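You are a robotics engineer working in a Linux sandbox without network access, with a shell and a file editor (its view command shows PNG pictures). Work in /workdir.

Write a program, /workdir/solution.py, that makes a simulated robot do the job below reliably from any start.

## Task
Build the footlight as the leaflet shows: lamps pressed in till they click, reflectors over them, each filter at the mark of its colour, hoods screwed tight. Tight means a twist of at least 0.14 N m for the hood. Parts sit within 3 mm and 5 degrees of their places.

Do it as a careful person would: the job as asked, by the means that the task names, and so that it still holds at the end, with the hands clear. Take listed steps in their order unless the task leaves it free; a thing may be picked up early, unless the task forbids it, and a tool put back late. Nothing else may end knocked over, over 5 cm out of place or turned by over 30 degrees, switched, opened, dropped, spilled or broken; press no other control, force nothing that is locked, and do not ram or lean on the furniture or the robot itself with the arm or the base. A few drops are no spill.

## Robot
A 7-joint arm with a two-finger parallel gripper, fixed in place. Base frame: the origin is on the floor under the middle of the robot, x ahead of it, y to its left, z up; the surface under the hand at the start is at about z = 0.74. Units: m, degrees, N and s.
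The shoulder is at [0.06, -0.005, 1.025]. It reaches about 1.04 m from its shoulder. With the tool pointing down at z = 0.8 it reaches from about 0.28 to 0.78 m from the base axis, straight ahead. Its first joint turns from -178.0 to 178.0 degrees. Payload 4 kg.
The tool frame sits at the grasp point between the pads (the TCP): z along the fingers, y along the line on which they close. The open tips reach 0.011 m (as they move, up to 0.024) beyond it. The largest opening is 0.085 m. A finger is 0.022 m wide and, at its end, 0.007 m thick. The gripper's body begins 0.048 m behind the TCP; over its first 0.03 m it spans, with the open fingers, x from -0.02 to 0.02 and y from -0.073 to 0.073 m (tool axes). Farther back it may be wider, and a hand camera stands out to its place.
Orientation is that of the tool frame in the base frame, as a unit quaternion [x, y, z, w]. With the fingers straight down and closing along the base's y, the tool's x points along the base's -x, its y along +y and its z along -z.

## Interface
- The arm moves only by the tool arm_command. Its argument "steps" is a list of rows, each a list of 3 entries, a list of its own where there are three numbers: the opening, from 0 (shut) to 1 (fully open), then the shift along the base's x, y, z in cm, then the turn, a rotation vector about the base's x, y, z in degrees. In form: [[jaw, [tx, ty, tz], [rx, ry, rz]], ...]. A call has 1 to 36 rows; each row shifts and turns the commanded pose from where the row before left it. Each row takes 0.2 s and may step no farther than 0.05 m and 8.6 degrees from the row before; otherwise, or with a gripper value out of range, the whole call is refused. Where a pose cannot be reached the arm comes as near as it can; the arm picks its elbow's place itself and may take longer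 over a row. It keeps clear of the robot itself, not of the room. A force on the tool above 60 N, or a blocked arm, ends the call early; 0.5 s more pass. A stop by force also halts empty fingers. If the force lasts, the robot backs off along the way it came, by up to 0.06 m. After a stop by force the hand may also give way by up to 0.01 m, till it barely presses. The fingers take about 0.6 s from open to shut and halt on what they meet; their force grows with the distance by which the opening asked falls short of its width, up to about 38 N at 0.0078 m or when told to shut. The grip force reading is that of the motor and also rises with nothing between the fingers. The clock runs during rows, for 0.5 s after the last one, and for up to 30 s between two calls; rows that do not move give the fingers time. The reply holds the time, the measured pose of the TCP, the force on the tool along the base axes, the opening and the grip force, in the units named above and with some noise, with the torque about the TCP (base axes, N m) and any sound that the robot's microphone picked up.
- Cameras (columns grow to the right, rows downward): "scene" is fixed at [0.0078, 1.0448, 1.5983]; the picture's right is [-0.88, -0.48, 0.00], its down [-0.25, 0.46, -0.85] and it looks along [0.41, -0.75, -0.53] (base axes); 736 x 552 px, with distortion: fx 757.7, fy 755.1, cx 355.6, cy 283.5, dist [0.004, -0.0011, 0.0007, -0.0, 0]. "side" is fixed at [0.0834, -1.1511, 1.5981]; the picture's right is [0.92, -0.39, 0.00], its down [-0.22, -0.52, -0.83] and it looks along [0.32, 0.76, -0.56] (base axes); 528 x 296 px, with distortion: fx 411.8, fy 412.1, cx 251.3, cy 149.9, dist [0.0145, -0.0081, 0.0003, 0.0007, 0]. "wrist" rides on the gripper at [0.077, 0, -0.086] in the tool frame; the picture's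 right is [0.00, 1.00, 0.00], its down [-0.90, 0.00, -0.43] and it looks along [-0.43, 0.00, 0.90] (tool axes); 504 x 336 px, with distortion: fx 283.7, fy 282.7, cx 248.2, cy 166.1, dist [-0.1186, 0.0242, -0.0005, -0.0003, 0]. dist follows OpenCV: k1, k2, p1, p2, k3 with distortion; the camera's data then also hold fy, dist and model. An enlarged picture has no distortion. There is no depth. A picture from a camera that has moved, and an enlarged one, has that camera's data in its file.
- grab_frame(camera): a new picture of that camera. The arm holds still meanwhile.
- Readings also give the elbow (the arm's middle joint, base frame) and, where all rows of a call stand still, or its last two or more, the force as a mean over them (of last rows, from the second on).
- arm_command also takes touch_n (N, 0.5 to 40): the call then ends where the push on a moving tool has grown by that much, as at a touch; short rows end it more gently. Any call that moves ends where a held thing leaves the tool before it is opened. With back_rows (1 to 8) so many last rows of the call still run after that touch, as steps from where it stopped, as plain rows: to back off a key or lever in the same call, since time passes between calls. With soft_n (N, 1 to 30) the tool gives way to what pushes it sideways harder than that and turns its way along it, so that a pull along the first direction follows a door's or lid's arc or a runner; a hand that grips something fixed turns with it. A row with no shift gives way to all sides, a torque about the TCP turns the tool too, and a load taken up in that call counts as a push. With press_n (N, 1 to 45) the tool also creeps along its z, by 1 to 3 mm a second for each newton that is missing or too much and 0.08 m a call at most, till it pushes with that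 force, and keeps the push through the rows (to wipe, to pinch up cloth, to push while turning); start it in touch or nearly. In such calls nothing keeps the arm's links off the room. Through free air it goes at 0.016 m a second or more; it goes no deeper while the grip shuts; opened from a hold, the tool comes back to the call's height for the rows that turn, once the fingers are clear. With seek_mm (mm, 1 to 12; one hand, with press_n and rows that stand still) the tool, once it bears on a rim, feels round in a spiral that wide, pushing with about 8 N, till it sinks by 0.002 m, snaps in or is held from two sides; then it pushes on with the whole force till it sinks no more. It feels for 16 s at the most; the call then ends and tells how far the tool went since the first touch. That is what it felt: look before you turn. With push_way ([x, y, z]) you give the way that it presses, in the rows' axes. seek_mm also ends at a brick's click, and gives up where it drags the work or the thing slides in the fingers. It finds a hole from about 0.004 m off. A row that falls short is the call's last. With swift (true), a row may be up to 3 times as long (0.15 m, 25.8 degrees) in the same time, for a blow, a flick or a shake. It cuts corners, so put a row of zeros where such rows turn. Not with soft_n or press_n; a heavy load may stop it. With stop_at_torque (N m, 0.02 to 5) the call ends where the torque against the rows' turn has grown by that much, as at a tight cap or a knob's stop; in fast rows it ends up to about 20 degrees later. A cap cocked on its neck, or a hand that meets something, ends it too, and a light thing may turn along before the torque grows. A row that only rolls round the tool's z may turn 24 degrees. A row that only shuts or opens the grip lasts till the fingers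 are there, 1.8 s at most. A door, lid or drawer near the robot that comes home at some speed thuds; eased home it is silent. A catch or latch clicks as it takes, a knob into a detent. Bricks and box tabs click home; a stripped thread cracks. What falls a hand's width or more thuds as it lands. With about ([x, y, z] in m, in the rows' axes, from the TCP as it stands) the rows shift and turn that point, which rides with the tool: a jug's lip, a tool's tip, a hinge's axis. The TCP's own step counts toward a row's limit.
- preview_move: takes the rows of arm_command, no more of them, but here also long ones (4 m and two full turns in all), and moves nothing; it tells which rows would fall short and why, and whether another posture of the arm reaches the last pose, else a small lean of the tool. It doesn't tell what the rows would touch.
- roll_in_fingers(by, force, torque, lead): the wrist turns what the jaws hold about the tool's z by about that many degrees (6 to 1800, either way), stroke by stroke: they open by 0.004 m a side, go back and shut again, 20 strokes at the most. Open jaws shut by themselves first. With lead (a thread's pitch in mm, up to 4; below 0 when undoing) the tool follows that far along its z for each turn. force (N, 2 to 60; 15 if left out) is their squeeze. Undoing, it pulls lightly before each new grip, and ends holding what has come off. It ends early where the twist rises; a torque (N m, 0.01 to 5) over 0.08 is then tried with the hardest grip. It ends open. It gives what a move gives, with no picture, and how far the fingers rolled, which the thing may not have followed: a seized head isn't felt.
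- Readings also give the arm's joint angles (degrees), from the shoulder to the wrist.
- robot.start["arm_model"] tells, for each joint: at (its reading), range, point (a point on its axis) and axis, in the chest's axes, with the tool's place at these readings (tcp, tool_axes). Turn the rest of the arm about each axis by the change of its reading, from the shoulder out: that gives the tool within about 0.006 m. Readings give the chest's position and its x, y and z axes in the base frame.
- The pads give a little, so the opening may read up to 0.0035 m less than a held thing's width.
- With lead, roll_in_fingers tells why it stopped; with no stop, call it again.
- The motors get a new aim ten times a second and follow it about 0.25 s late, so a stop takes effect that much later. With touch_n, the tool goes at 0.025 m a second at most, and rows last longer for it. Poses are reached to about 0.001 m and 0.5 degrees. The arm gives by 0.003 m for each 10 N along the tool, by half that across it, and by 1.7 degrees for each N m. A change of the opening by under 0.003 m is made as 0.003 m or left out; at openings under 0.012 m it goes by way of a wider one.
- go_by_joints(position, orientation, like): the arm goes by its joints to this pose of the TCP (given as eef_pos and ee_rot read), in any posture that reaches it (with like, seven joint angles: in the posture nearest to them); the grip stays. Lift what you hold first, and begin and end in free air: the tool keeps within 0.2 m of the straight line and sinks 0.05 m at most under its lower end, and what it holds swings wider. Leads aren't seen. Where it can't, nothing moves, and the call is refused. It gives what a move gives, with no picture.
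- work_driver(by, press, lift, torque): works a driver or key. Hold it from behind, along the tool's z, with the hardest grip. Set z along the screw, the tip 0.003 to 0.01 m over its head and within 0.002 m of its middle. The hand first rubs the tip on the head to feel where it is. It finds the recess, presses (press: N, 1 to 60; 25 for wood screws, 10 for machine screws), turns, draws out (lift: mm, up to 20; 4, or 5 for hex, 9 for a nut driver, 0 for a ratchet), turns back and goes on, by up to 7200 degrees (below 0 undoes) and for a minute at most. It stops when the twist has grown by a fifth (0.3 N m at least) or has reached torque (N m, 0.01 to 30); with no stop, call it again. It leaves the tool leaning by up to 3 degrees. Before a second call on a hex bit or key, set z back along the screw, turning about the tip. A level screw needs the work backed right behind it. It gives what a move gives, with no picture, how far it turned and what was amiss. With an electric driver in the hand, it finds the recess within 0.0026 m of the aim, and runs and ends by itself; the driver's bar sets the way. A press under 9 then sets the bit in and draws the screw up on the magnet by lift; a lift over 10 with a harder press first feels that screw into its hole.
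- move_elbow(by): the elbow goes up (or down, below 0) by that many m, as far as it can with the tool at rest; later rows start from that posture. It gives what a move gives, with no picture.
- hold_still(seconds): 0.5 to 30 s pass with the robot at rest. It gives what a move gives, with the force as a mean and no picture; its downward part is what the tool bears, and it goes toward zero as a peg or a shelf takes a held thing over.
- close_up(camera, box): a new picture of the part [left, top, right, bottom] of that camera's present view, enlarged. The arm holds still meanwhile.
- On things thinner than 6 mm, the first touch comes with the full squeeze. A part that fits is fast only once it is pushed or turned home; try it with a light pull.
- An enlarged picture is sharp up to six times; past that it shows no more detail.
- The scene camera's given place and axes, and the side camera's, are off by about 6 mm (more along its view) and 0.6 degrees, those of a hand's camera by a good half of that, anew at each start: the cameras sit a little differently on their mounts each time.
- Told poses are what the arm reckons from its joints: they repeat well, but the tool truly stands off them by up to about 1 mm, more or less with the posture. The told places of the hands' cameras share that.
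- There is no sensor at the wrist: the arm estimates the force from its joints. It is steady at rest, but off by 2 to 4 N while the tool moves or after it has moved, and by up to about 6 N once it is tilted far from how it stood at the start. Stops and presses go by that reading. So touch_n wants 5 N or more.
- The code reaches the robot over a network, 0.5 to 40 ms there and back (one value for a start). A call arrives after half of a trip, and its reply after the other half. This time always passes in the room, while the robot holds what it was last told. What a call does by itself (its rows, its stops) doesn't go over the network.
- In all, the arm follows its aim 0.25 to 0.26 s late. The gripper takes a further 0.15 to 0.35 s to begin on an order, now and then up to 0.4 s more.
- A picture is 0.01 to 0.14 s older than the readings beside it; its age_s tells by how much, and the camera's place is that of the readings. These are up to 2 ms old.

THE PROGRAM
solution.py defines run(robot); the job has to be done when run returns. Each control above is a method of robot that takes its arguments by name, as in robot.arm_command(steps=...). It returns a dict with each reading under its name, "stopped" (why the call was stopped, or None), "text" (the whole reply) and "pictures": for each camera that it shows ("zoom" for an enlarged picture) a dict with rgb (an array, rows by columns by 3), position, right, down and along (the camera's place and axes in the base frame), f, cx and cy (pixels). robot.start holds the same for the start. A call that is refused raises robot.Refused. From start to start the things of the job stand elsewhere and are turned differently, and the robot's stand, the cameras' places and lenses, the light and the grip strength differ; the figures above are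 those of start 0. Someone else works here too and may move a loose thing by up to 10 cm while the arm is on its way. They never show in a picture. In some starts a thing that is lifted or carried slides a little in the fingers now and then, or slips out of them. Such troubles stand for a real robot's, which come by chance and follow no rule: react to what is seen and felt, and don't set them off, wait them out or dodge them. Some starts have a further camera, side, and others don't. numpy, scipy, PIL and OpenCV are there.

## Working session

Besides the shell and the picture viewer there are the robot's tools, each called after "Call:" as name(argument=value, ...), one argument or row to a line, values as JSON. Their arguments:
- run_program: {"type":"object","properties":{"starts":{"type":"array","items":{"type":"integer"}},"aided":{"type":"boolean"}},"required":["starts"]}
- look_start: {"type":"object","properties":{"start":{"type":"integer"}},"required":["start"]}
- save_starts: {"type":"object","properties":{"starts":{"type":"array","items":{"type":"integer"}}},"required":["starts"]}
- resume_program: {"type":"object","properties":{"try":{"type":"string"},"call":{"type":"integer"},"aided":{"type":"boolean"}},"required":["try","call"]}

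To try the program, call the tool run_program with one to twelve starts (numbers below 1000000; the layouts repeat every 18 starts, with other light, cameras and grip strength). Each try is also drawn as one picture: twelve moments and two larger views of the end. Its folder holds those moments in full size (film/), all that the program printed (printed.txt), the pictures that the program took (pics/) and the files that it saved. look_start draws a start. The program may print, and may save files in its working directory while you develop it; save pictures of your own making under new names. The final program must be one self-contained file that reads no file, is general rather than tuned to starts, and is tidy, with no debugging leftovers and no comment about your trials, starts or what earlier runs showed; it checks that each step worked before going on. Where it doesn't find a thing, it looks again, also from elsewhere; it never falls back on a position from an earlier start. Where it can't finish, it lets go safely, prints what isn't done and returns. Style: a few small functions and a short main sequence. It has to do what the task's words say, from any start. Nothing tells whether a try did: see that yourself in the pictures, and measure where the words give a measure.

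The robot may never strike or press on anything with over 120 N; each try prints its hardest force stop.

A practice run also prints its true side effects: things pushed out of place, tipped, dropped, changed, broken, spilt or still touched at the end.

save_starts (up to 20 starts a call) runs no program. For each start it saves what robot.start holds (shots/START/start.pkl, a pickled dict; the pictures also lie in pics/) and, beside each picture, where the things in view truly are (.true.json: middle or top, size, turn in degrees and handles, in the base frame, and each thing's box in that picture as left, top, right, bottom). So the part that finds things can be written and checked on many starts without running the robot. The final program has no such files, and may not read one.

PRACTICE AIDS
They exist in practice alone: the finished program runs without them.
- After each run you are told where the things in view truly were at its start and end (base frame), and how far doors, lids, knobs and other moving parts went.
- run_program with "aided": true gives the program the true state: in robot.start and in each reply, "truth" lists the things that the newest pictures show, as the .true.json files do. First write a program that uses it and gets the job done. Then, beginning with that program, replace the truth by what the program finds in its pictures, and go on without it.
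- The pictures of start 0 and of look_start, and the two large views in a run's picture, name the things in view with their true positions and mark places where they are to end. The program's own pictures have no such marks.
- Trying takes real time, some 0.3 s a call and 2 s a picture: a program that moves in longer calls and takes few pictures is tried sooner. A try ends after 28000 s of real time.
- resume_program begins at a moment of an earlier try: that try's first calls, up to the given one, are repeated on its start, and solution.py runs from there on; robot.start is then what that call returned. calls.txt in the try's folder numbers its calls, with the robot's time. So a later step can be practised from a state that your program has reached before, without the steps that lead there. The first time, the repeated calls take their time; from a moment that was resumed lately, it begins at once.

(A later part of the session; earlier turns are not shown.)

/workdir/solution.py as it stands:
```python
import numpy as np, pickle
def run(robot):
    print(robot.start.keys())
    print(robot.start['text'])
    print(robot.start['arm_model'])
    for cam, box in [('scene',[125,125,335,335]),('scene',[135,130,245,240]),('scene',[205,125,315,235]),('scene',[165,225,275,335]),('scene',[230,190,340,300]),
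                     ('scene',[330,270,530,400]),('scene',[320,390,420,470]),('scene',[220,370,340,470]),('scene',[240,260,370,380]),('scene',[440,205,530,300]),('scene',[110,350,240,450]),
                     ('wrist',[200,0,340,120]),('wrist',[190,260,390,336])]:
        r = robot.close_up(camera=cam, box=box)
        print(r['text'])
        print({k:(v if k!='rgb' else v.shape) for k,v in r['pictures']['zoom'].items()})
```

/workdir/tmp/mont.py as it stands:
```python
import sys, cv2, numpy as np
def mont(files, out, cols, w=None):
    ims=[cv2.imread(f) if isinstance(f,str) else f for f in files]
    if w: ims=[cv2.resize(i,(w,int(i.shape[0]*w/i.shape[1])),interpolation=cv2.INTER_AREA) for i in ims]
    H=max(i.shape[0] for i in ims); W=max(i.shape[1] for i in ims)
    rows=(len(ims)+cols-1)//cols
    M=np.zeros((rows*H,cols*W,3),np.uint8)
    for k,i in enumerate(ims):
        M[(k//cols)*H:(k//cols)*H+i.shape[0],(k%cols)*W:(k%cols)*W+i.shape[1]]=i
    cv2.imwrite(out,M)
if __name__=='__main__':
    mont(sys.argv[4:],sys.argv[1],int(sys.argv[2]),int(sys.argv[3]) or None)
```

View /workdir/tmp/a.png

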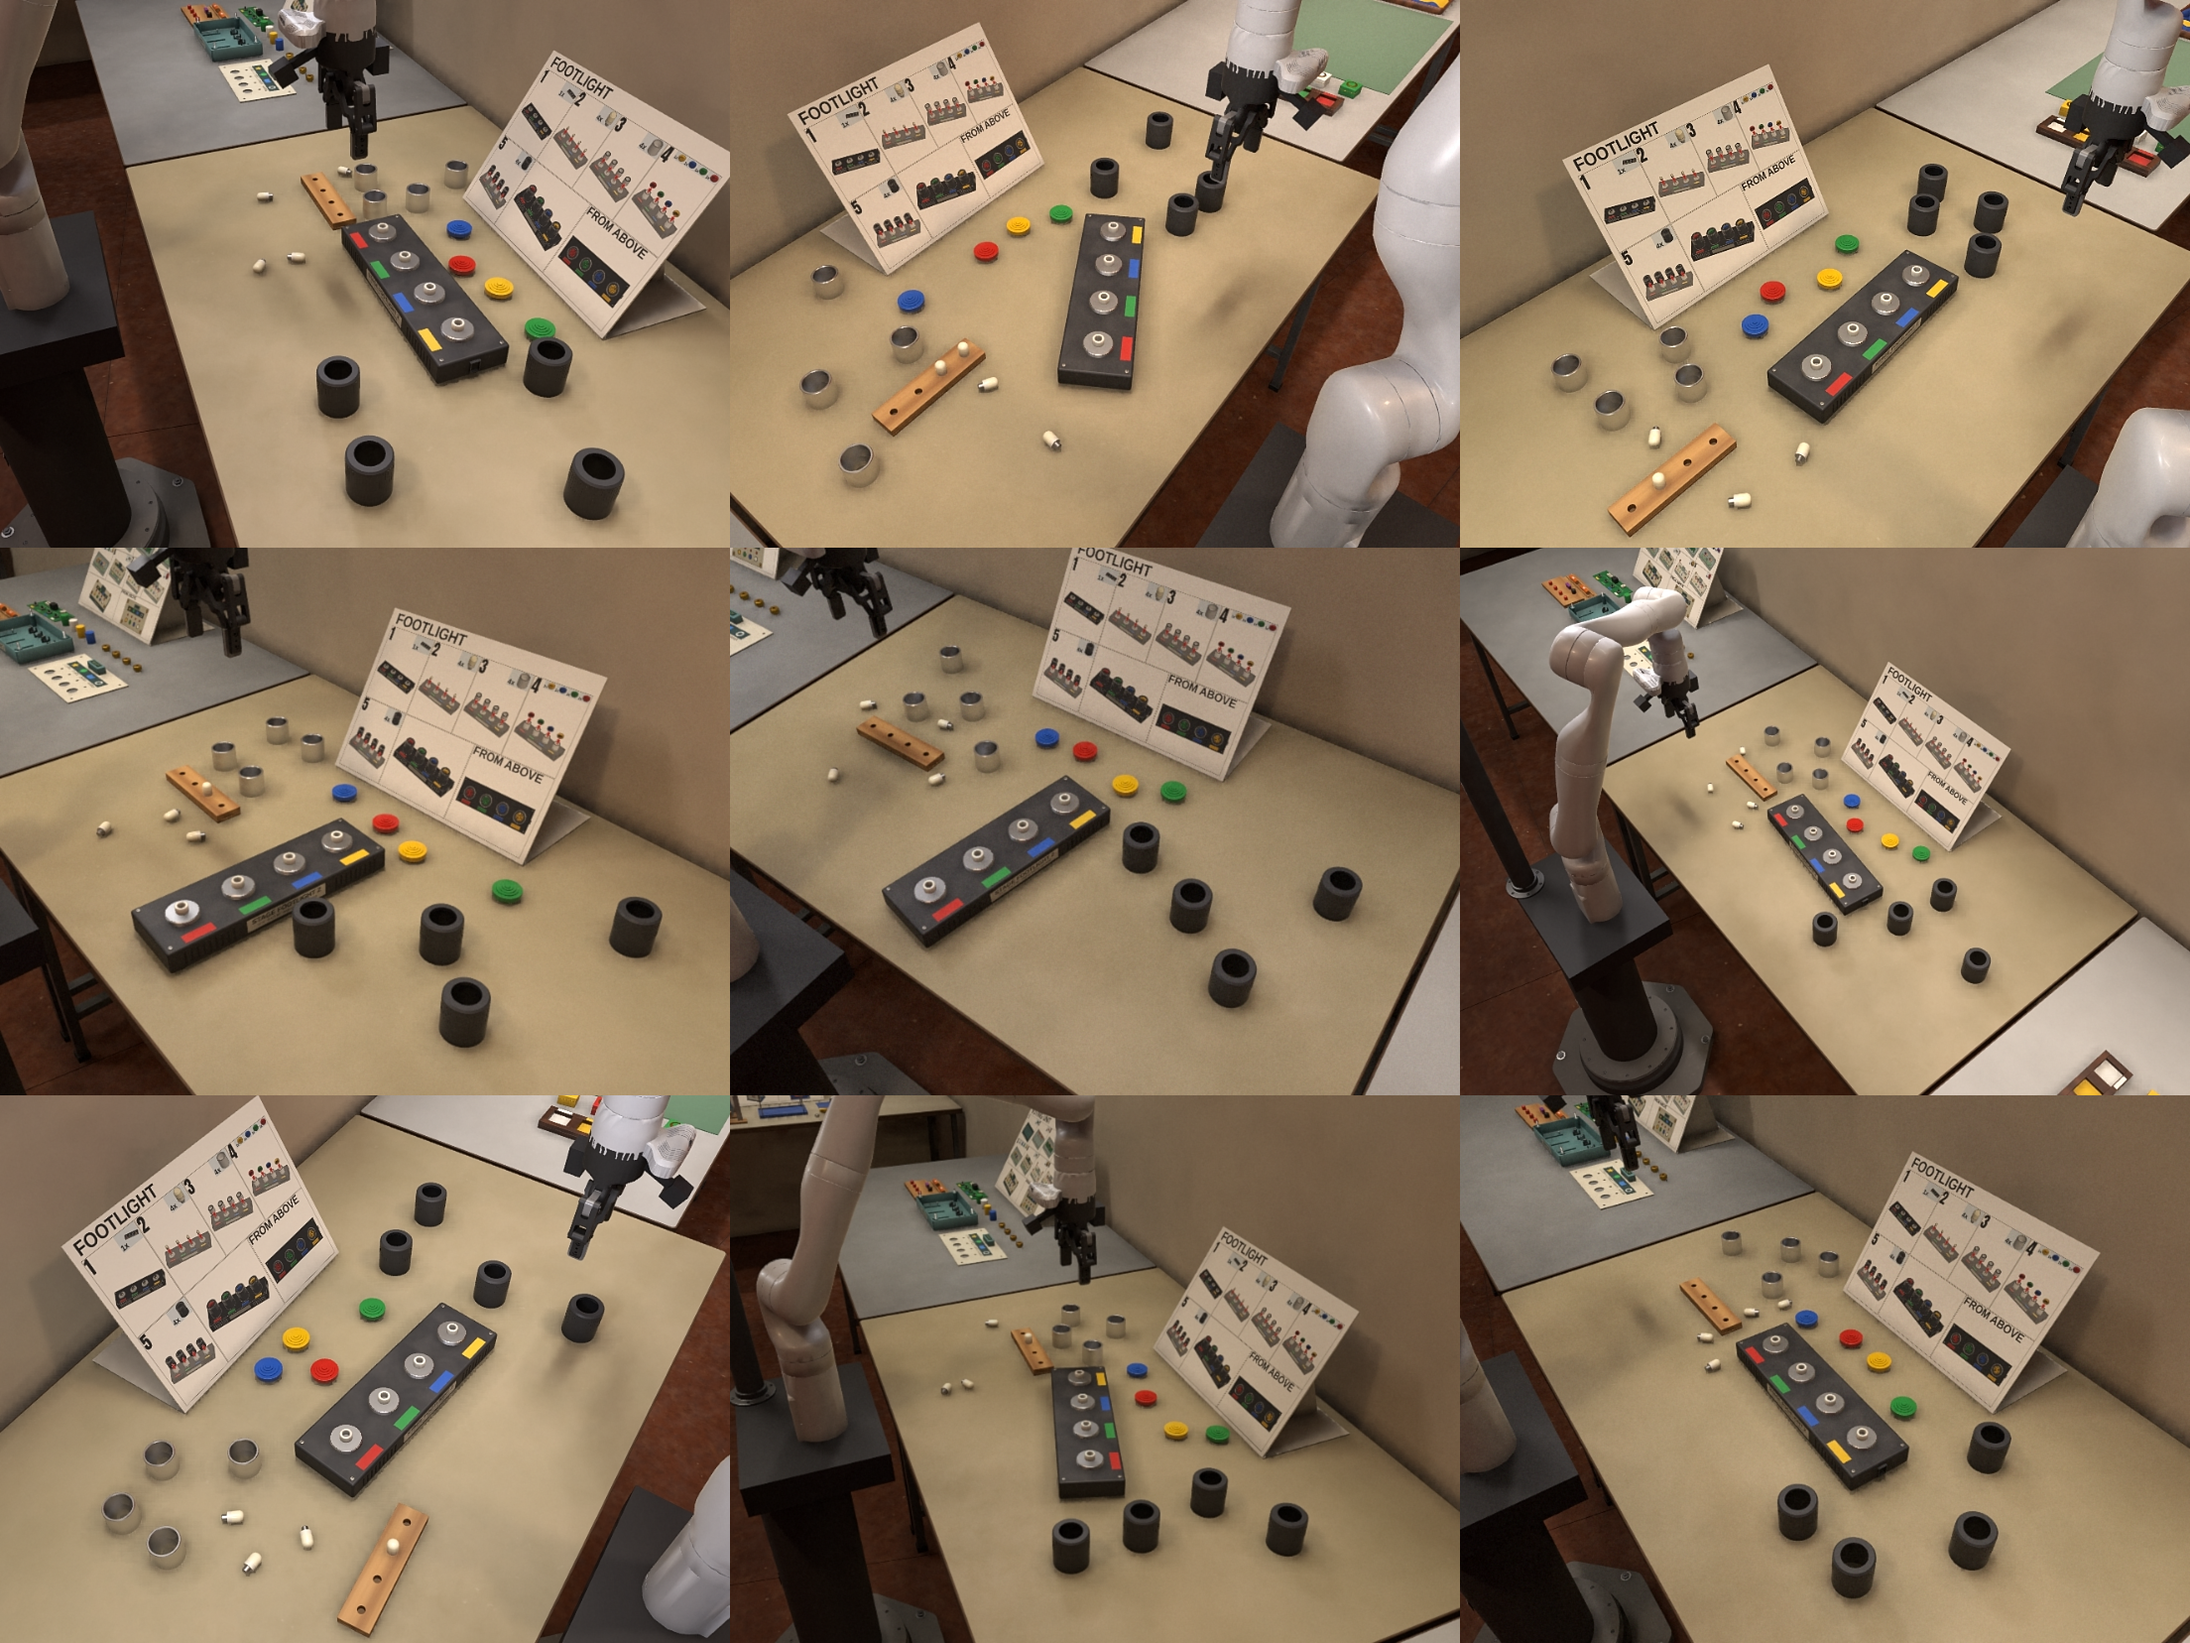

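View /workdir/tmp/b.png

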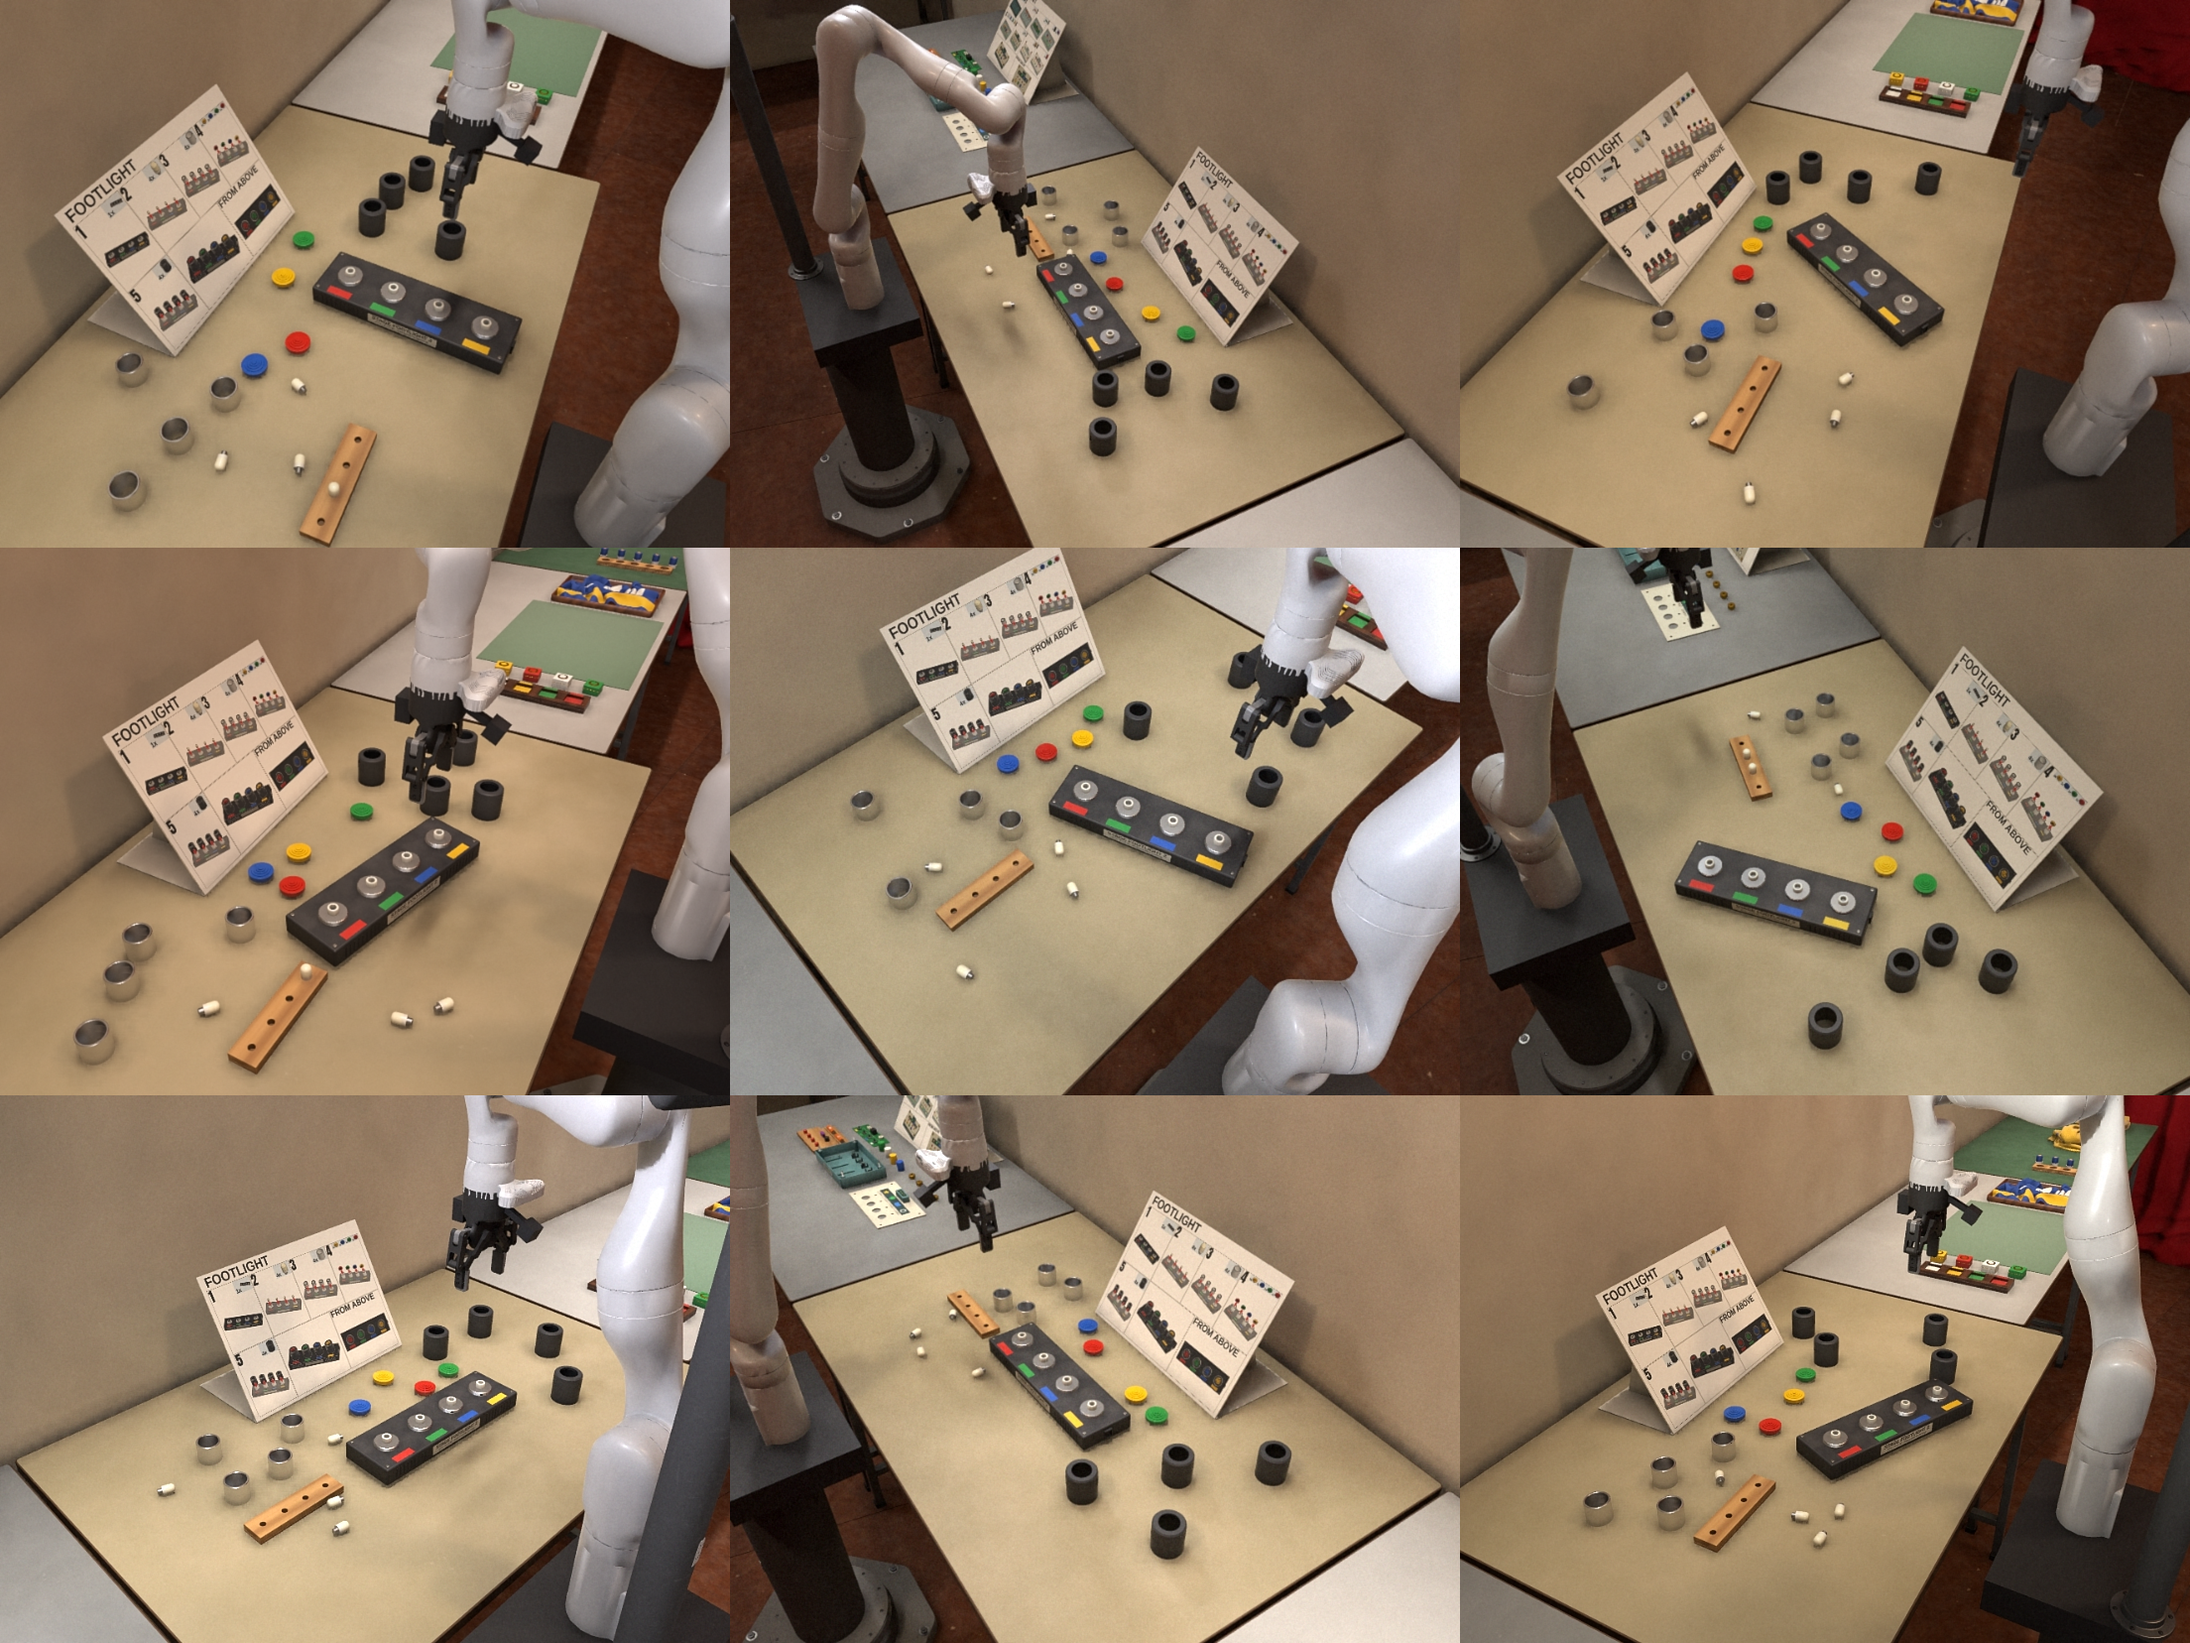

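```bash
cd /workdir; cat > tmp/base.py <<'EOF'
import numpy as np, pickle, time, cv2
from scipy.spatial.transform import Rotation as Rot
np.set_printoptions(precision=4, suppress=True, linewidth=160)
UP=np.array([0,0,1.])
def pose(yaw, tilt=0.0):
    """camera side (tool x) toward yaw; tilt>0 swings the fingers toward yaw"""
    return (Rot.from_euler('z',yaw,degrees=True)*Rot.from_euler('y',-tilt,degrees=True)*Rot.from_euler('x',180,degrees=True)).as_matrix()
class Arm:
    def __init__(s, robot):
        s.r=robot; s.last=robot.start; s.jaw=min(1,robot.start['finger_gap']/0.085); s.log=[]
    @property
    def p(s): return np.array(s.last['eef_pos'],float)
    @property
    def R(s): return Rot.from_quat(s.last['ee_rot']).as_matrix()
    def cmd(s, rows, **k):
        t=time.time()
        s.last=s.r.arm_command(steps=rows, **k)
        l=s.last
        print('cmd',len(rows),k,'%.1fs'%(time.time()-t),'t',l['t'],'p',l['eef_pos'],'F',l['force'],'M',l['moment'],'gap',l['finger_gap'],l['grasp_force'],'stop',l['stopped'],list(l.get('pictures',{})), [x for x in l['text'].split('\n') if x.split(':')[0] not in l])
        return s.last
    def go(s,p,R=None,jaw=None,step=0.04,**k):
        if jaw is not None: s.jaw=jaw
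        d=np.array(p)-s.p
        rv=np.zeros(3) if R is None else Rot.from_matrix(R@s.R.T).as_rotvec(degrees=True)
        n=int(max(1,np.ceil(np.linalg.norm(d)/step),np.ceil(np.linalg.norm(rv)/8)))
        rows=[[s.jaw,(d*100/n).tolist(),(rv/n).tolist()]]*n
        while rows:
            s.cmd(rows[:36],**k); rows=rows[36:]
        return s.last
    def zoom(s,X,half,cam='wrist',tag=''):
        c=s.r.start['pictures'][cam]
        if cam=='wrist':
            R0=Rot.from_quat(s.r.start['ee_rot']).as_matrix(); p0=np.array(s.r.start['eef_pos'])
            X=R0@(s.R.T@(np.array(X)-s.p))+p0
        v=np.array(X)-c['position']; z=v@c['along']; x=v@c['right']/z; y=v@c['down']/z
        r2=x*x+y*y; k=1+c['dist'][0]*r2+c['dist'][1]*r2*r2
        u=c['cx']+c['f']*x*k; w=c['cy']+c['fy']*y*k; h=c['f']*half/z
        H,W=c['rgb'].shape[:2]
        box=[max(0,u-h),max(0,w-h),min(W,u+h),min(H,w+h)]
        r=s.r.close_up(camera=cam,box=[int(b) for b in box])
        z=dict(r['pictures']['zoom']); z['p']=s.p; z['R']=s.R; z['tag']=tag; z['box']=box; z['q']=s.last['joint angles']
        s.log.append(z)
        return z
    def aim(s,X,dist,yaw,tilt):
        R=pose(yaw,tilt)
        cam=np.array([0.077,0,-0.086]); al=np.array([-0.43,0,0.9])
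        s.go(np.array(X)-R@(cam+al*dist),R)
    def save(s): pickle.dump(s.log,open('log.pkl','wb'))
EOF
cat tmp/base.py > solution.py; cat >> solution.py <<'EOF'
def run(robot):
    a=Arm(robot)
    print({k:(v if k!='rgb' else 0) for k,v in robot.start['pictures']['wrist'].items()})
    a.go([0.45,-0.1,1.0],pose(-90))
    print(a.last['text'])
    a.go([0.45,-0.1,1.0],pose(0))
    print(a.last['text'])
    H=np.array([0.448,-0.061,0.78]); u=np.array([np.cos(np.radians(-115)),np.sin(np.radians(-115)),0])
    a.aim(H,0.33,-25,25.5); a.zoom(H,0.2,tag='housing')
    S=H+0.04*u
    for yaw,tilt in [(-25,25.5),(-25,-30),(60,0),(-110,0)]:
        a.aim(S,0.2,yaw,tilt); a.zoom(S,0.035,tag='socket'); print(a.last['joint angles'])
    a.go(a.p+[0,0,0.08])
    for name,X,half in [('hood',[0.427,-0.306,0.77],0.05),('yellow',[0.665,-0.075,0.75],0.035),('refl',[0.685,0.153,0.76],0.035),('lamp',[0.474,0.235,0.748],0.025)]:
        for yaw,tilt in [(0,25.5),(90,-25)]:
            a.aim(X,0.22,yaw,tilt); a.zoom(X,half,tag=name); print(a.last['joint angles'])
        a.go(a.p+[0,0,0.08])
    print(robot.preview_move(steps=[[1,[50,0,0],[0,0,0]]]))
    print(robot.preview_move(steps=[[1,[5,0,0],[0,0,0]]]))
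    print(robot.grab_frame(camera='wrist').keys())
    print(robot.hold_still(seconds=0.5))
    a.save()
EOF
```

```text
(no output)
```

Call:
run_program(
  starts=[0],
  aided=true,
)

```text
start 0: the program ran to its end; ended at 56 s after 37 calls; force stops 0; side effects: none; picture: runs/003_start0/film.png
truly, at the start (base frame, m): footlight housing middle [0.448, -0.061, 0.768], turned -115.0 degrees; reflector middle [0.657, 0.344, 0.76], turned 107.0 degrees; red filter middle [0.652, 0.042, 0.75], turned 114.0 degrees; reflector middle [0.685, 0.153, 0.76], turned -77.0 degrees; green filter middle [0.686, -0.161, 0.75], turned -70.0 degrees; reflector middle [0.768, 0.395, 0.76], turned 27.0 degrees; blue filter middle [0.736, 0.04, 0.75], turned -80.0 degrees; reflector middle [0.733, 0.266, 0.76], turned 59.0 degrees; yellow filter middle [0.665, -0.075, 0.75], turned -41.0 degrees; lamp middle [0.42, 0.265, 0.748], turned 90.0 degrees; hood middle [0.427, -0.306, 0.77], turned -136.0 degrees; lamp middle [0.423, 0.19, 0.748], turned 107.0 degrees; hood middle [0.504, -0.46, 0.77], turned 55.0 degrees; lamp middle [0.474, 0.235, 0.748], turned -162.0 degrees; hood middle [0.683, -0.249, 0.77], turned -129.0 degrees; lamp middle [0.649, 0.218, 0.748], turned -48.0 degrees
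truly, at the end (base frame, m): footlight housing middle [0.448, -0.061, 0.768], turned -115.0 degrees; reflector middle [0.657, 0.344, 0.76], turned 107.0 degrees; red filter middle [0.652, 0.042, 0.75], turned 114.0 degrees; reflector middle [0.685, 0.153, 0.76], turned -77.0 degrees; green filter middle [0.686, -0.161, 0.75], turned -70.0 degrees; reflector middle [0.768, 0.395, 0.76], turned 27.0 degrees; blue filter middle [0.736, 0.04, 0.75], turned -80.0 degrees; reflector middle [0.733, 0.266, 0.76], turned 59.0 degrees; yellow filter middle [0.665, -0.075, 0.75], turned -41.0 degrees; lamp middle [0.42, 0.265, 0.748], turned 90.0 degrees; hood middle [0.427, -0.306, 0.77], turned -136.0 degrees; lamp middle [0.423, 0.19, 0.748], turned 107.0 degrees; hood middle [0.504, -0.46, 0.77], turned 55.0 degrees; lamp middle [0.474, 0.235, 0.748], turned -162.0 degrees; hood middle [0.683, -0.249, 0.77], turned -129.0 degrees; lamp middle [0.649, 0.218, 0.748], turned -48.0 degrees
.19, -0.09], 'finger_gap': 0.0851, 'grasp_force': 0.1, 'joint angles': [26.1, 54.1, -46.5, 63.8, 46.3, 99.2, 21.4], 'elbow': [0.3669, 0.142, 1.275], 'chest position': [0.0, -0.0001, 1.025], 'chest axes': [[1.0, 0.0, 0.0], [0.0, 1.0, 0.0], [0.0, 0.0, 1.0]], 'truth': [{'name': 'footlight housing', 'centre': [0.448, -0.061, 0.768], 'size': [0.36, 0.11, 0.057], 'yaw': -115.0, 'tilt': 0, 'foot_top_z': [0.74, 0.797]}, {'name': 'reflector', 'centre': [0.657, 0.344, 0.76], 'size': [0.044, 0.044, 0.04], 'yaw': 107.0, 'tilt': 0, 'foot_top_z': [0.74, 0.78]}, {'name': 'red filter', 'centre': [0.652, 0.042, 0.75], 'size': [0.044, 0.044, 0.02], 'yaw': 114.0, 'tilt': 0, 'foot_top_z': [0.74, 0.759]}, {'name': 'reflector', 'centre': [0.685, 0.153, 0.76], 'size': [0.044, 0.044, 0.04], 'yaw': -77.0, 'tilt': 0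, 'foot_top_z': [0.74, 0.78]}, {'name': 'green filter', 'centre': [0.686, -0.161, 0.75], 'size': [0.044, 0.044, 0.02], 'yaw': -70.0, 'tilt': 0, 'foot_top_z': [0.74, 0.759]}, {'name': 'reflector', 'centre': [0.768, 0.395, 0.76], 'size': [0.044, 0.044, 0.04], 'yaw': 27.0, 'tilt': 0, 'foot_top_z': [0.74, 0.78]}, {'name': 'blue filter', 'centre': [0.736, 0.04, 0.75], 'size': [0.044, 0.044, 0.02], 'yaw': -80.0, 'tilt': 0, 'foot_top_z': [0.74, 0.759]}, {'name': 'reflector', 'centre': [0.733, 0.266, 0.76], 'size': [0.044, 0.044, 0.04], 'yaw': 59.0, 'tilt': 0, 'foot_top_z': [0.74, 0.78]}, {'name': 'yellow filter', 'centre': [0.665, -0.075, 0.75], 'size': [0.044, 0.044, 0.02], 'yaw': -41.0, 'tilt': 0, 'foot_top_z': [0.74, 0.759]}, {'name': 'lamp', 'centre': [0.42, 0.265, 0.748], 'size': [0.016, 0.016, 0.03], 'yaw': 90.0, 'tilt': 90, 'foot_top_z': [0.74, 0.756]}, {'name': 'hood', 'centre': [0.427, -0.306, 0.77], 'size': [0.056, 0.056, 0.061], 'yaw': -136.0, 'tilt': 0, 'foot_top_z': [0.74, 0.801]}, {'name': 'lamp', 'centre': [0.423, 0.19, 0.748], 'size': [0.016, 0.016, 0.03], 'yaw': 107.0, 'tilt': 90, 'foot_top_z': [0.74, 0.756]}, {'name': 'hood', 'centre': [0.504, -0.46, 0.77], 'size': [0.056, 0.056, 0.061], 'yaw': 55.0, 'tilt': 0, 'foot_top_z': [0.74, 0.801]}, {'name': 'lamp', 'centre': [0.474, 0.235, 0.748], 'size': [0.016, 0.016, 0.03], 'yaw': -162.0, 'tilt': 90, 'foot_top_z': [0.74, 0.756]}, {'name': 'hood', 'centre': [0.683, -0.249, 0.77], 'size': [0.056, 0.056, 0.061], 'yaw': -129.0, 'tilt': 0, 'foot_top_z': [0.74, 0.801]}, {'name': 'lamp', 'centre': [0.649, 0.218, 0.748], 'size': [0.016, 0.016, 0.03], 'yaw': -48.0, 'tilt': 90, 'foot_top_z': [0.74, 0.756]}], 'pictures': {}}
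```

```bash
cd /workdir; tail -n +1 runs/003_start0/printed.txt | cut -c1-420 | head -70; ls runs/003_start0 runs/003_start0/pics | head -30; head -5 runs/003_start0/calls.txt | cut -c1-200
python3 - <<'EOF'
import pickle,sys,cv2
sys.path.insert(0,'tmp')
from mont import mont
L=pickle.load(open('runs/003_start0/log.pkl','rb'))
mont([l['rgb'][:,:,::-1] for l in L[1:]],'tmp/a.png',3)
print([(l['rgb'].shape,l['f']) for l in L])
EOF
```

```text
{'position': array([ 0.3728, -0.1838,  1.1466]), 'right': array([-0.003 ,  1.    ,  0.0019]), 'down': array([0.9019, 0.0019, 0.432 ]), 'along': array([ 0.432 ,  0.0031, -0.9019]), 'f': 283.7, 'cx': 248.2, 'cy': 166.1, 'fy': 282.7, 'dist': array([-0.1186,  0.0242, -0.0005, -0.0003,  0.    ]), 'model': 'radial', 'age_s': 0.12, 'rgb': 0}
cmd 12 {} 1.3s t 2.9 p [0.4498, -0.1003, 1.0007] F [0.4, -1.0, 0.9] M [0.0, 0.02, 0.05] gap 0.0851 0.0 stop None [] []
t: 2.9
eef_pos: [0.4498, -0.1003, 1.0007]
ee_rot: [0.708, -0.706, -0.001, 0.0]
force: [0.4, -1.0, 0.9]
moment: [0.0, 0.02, 0.05]
finger_gap: 0.0851
grasp_force: 0.0
joint angles: [3.2, 15.8, 23.2, 97.6, -6.7, 68.1, -68.1]
elbow: [0.1769, 0.0009, 1.429]
joints allow a turn about the tool's z of: [160.0, -260.0]
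chest position: [0.0, -0.0001, 1.025]
chest axes: [[1.0, 0.0, 0.0], [0.0, 1.0, 0.0], [0.0, 0.0, 1.0]]
cmd 12 {} 1.2s t 5.8 p [0.4506, -0.1004, 0.9997] F [1.1, -0.6, 0.6] M [-0.09, 0.24, 0.12] gap 0.0851 0.0 stop None [] []
t: 5.8
eef_pos: [0.4506, -0.1004, 0.9997]
ee_rot: [1.0, 0.0, 0.002, -0.001]
force: [1.1, -0.6, 0.6]
moment: [-0.09, 0.24, 0.12]
finger_gap: 0.0851
grasp_force: 0.0
joint angles: [-9.0, 15.4, 7.4, 97.4, -2.3, 67.2, 16.9]
elbow: [0.1701, -0.023, 1.4302]
joints allow a turn about the tool's z of: [250.0, -170.0]
chest position: [0.0, -0.0001, 1.025]
chest axes: [[1.0, 0.0, 0.0], [0.0, 1.0, 0.0], [0.0, 0.0, 1.0]]
cmd 5 {} 2.5s t 7.5 p [0.4183, -0.0466, 0.9986] F [1.6, -1.3, 0.7] M [0.31, 0.23, -0.07] gap 0.0851 0.0 stop None [] []
cmd 4 {} 0.7s t 9.1 p [0.4019, -0.0835, 0.8673] F [0.6, -1.4, 1.5] M [0.08, 0.25, 0.14] gap 0.0851 0.0 stop None [] []
[17.9, 13.9, 30.1, 143.6, 55.4, -0.5, -70.9]
cmd 7 {} 1.7s t 13.2 p [0.4809, -0.1205, 0.857] F [-0.6, 0.2, 0.4] M [-0.17, -0.13, 0.1] gap 0.0851 0.2 stop None [] []
[-17.1, 50.5, 2.6, 71.6, -4.8, 87.9, -3.8]
cmd 12 {} 1.3s t 16.1 p [0.4354, -0.0898, 0.8739] F [1.3, -0.6, -0.4] M [0.0, 0.16, 0.05] gap 0.0851 0.0 stop None [] []
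[-28.6, 25.1, -20.2, 112.4, 12.3, 44.2, 61.2]
cmd 22 {} 2.0s t 21.0 p [0.4289, -0.1053, 0.8741] F [2.6, -0.9, 0.9] M [0.07, 0.37, 0.02] gap 0.0851 0.0 stop None [] []
[2.6, 23.9, 25.0, 114.3, -14.3, 44.2, -79.5]
cmd 2 {} 0.4s t 22.0 p [0.4284, -0.1048, 0.9543] F [0.8, -0.4, -0.6] M [-0.01, 0.15, -0.06] gap 0.0851 0.1 stop None [] []
cmd 14 {} 1.4s t 25.3 p [0.3953, -0.3068, 0.8786] F [1.6, -0.5, 0.6] M [0.01, 0.34, -0.04] gap 0.0851 0.1 stop None [] []
[-86.0, 31.0, -40.1, 116.8, -2.2, 22.4, 54.7]
cmd 13 {} 1.3s t 28.4 p [0.4268, -0.2429, 0.8646] F [1.2, -0.8, 0.6] M [0.0, 0.08, -0.09] gap 0.0851 0.1 stop None [] []
[-33.4, 29.9, -22.4, 115.2, 55.0, 44.7, 61.4]
cmd 2 {} 0.4s t 29.4 p [0.4256, -0.2431, 0.944] F [0.6, -1.9, 0.7] M [0.09, 0.05, -0.04] gap 0.0851 0.1 stop None [] []
cmd 13 {} 1.4s t 32.5 p [0.6331, -0.0758, 0.8585] F [0.5, -1.5, 1.7] M [0.21, 0.4, 0.27] gap 0.0851 0.1 stop None [] []
[-18.9, 35.3, -13.2, 103.5, 11.5, 17.1, -0.6]
cmd 13 {} 1.4s t 35.7 p [0.6657, -0.0118, 0.8442] F [0.6, -2.3, 0.8] M [0.22, 0.17, -0.11] gap 0.0851 0.0 stop None [] []
[2.1, 55.6, -20.1, 64.0, 42.6, 74.6, 59.2]
cmd 2 {} 0.4s t 36.6 p [0.665, -0.0107, 0.9237] F [1.6, -1.1, -0.1] M [0.02, 0.22, -0.21] gap 0.0851 0.1 stop None [] []
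cmd 13 {} 1.6s t 40.5 p [0.6539, 0.1516, 0.869] F [2.1, -3.1, 1.6] M [0.28, 0.32, 0.19] gap 0.0851 0.0 stop None [] []
[16.5, 37.0, -2.1, 95.5, 21.0, 24.4, -35.2]
cmd 13 {} 1.4s t 43.7 p [0.6852, 0.2175, 0.854] F [0.8, -1.3, 0.2] M [0.23, 0.09, -0.09] gap 0.0851 0.0 stop None [] []
[26.7, 73.4, -16.4, 19.8, 37.1, 100.6, 59.3]
cmd 2 {} 1.3s t 46.4 p [0.6835, 0.2158, 0.9337] F [0.4, -0.5, 0.9] M [0.0, 0.08, -0.05] gap 0.0851 0.1 stop None [] []
cmd 13 {} 1.7s t 50.2 p [0.4429, 0.2369, 0.8584] F [0.9, -2.4, 1.6] M [0.28, 0.29, 0.09] gap 0.0851 0.0 stop None [] []
[37.7, 25.4, -6.7, 123.2, 60.0, 22.8, -97.9]
cmd 13 {} 1.9s t 54.2 p [0.4757, 0.2978, 0.8424] F [1.0, -1.2, 1.4] M [0.07, 0.07, -0.21] gap 0.0851 0.2 stop None [] []
[26.1, 59.5, -44.3, 68.9, 48.7, 90.7, 17.1]
cmd 2 {} 0.5s t 55.1 p [0.4745, 0.2979, 0.9227] F [1.6, -0.8, 1.1] M [-0.02, 0.14, -0.07] gap 0.0851 0.0 stop None [] []
{'stopped': None, 'text': 'would fall short: row 1 (row 1: joint 4, 6 at its end (1 is at the shoulder); short by 0.345 m and 0.0 degrees; no clear posture reaches the last pose from here)', 'would fall short': 'row 1 (row 1: joint 4, 6 at its end (1 is at the shoulder); short by 0.345 m and 0.0 degrees; no clear posture reaches the last pose from here)', 'truth': [{'name': 'footlight housing', 'centre': [0.448, -0.0
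{'stopped': None, 'text': 'every row is in reach', 'every row is in reach': '', 'truth': [{'name': 'footlight housing', 'centre': [0.448, -0.061, 0.768], 'size': [0.36, 0.11, 0.057], 'yaw': -115.0, 'tilt': 0, 'foot_top_z': [0.74, 0.797]}, {'name': 'reflector', 'centre': [0.657, 0.344, 0.76], 'size': [0.044, 0.044, 0.04], 'yaw': 107.0, 'tilt': 0, 'foot_top_z': [0.74, 0.78]}, {'name': 'red filter', 'centre': [0.652, 0.
dict_keys(['stopped', 'text', 'taken', 'truth', 'pictures'])
{'stopped': None, 'text': 't: 56.1\neef_pos: [0.475, 0.298, 0.9221]\nee_rot: [0.691, 0.69, -0.153, 0.152]\nforce: [1.9, -1.6, 0.7]\nmean force: [1.83, -1.36, 0.73]\nmoment: [0.04, 0.19, -0.09]\nfinger_gap: 0.0851\ngrasp_force: 0.1\njoint angles: [26.1, 54.1, -46.5, 63.8, 46.3, 99.2, 21.4]\nelbow: [0.3669, 0.142, 1.275]\nchest position: [0.0, -0.0001, 1.025]\nchest axes: [[1.0, 0.0, 0.0], [0.0, 1.0, 0.0], [0.0, 0.0, 1
runs/003_start0:
calls.txt
film
film.png
log.pkl
pics
printed.txt
solution.py

runs/003_start0/pics:
000_scene.json
000_scene.png
000_side.json
000_side.png
000_wrist.json
000_wrist.png
005_zoom.json
005_zoom.png
007_zoom.json
007_zoom.png
010_zoom.json
010_zoom.png
012_zoom.json
012_zoom.png
015_zoom.json
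015_zoom.png
018_zoom.json
018_zoom.png
021_zoom.json
021_zoom.png
1 2.9 s arm_command
2 5.8 s arm_command
3 7.5 s arm_command
4 7.6 s close_up
5 9.1 s arm_command
[((332, 504, 3), 255.5), ((332, 504, 3), 930.8), ((332, 504, 3), 940.5), ((332, 504, 3), 940.5), ((332, 504, 3), 930.8), ((332, 504, 3), 717.4), ((332, 504, 3), 717.9), ((332, 504, 3), 1036.5), ((332, 504, 3), 1035.4), ((332, 504, 3), 1035.4), ((332, 504, 3), 1036.5), ((332, 504, 3), 1461.1), ((332, 504, 3), 1461.1)]
```

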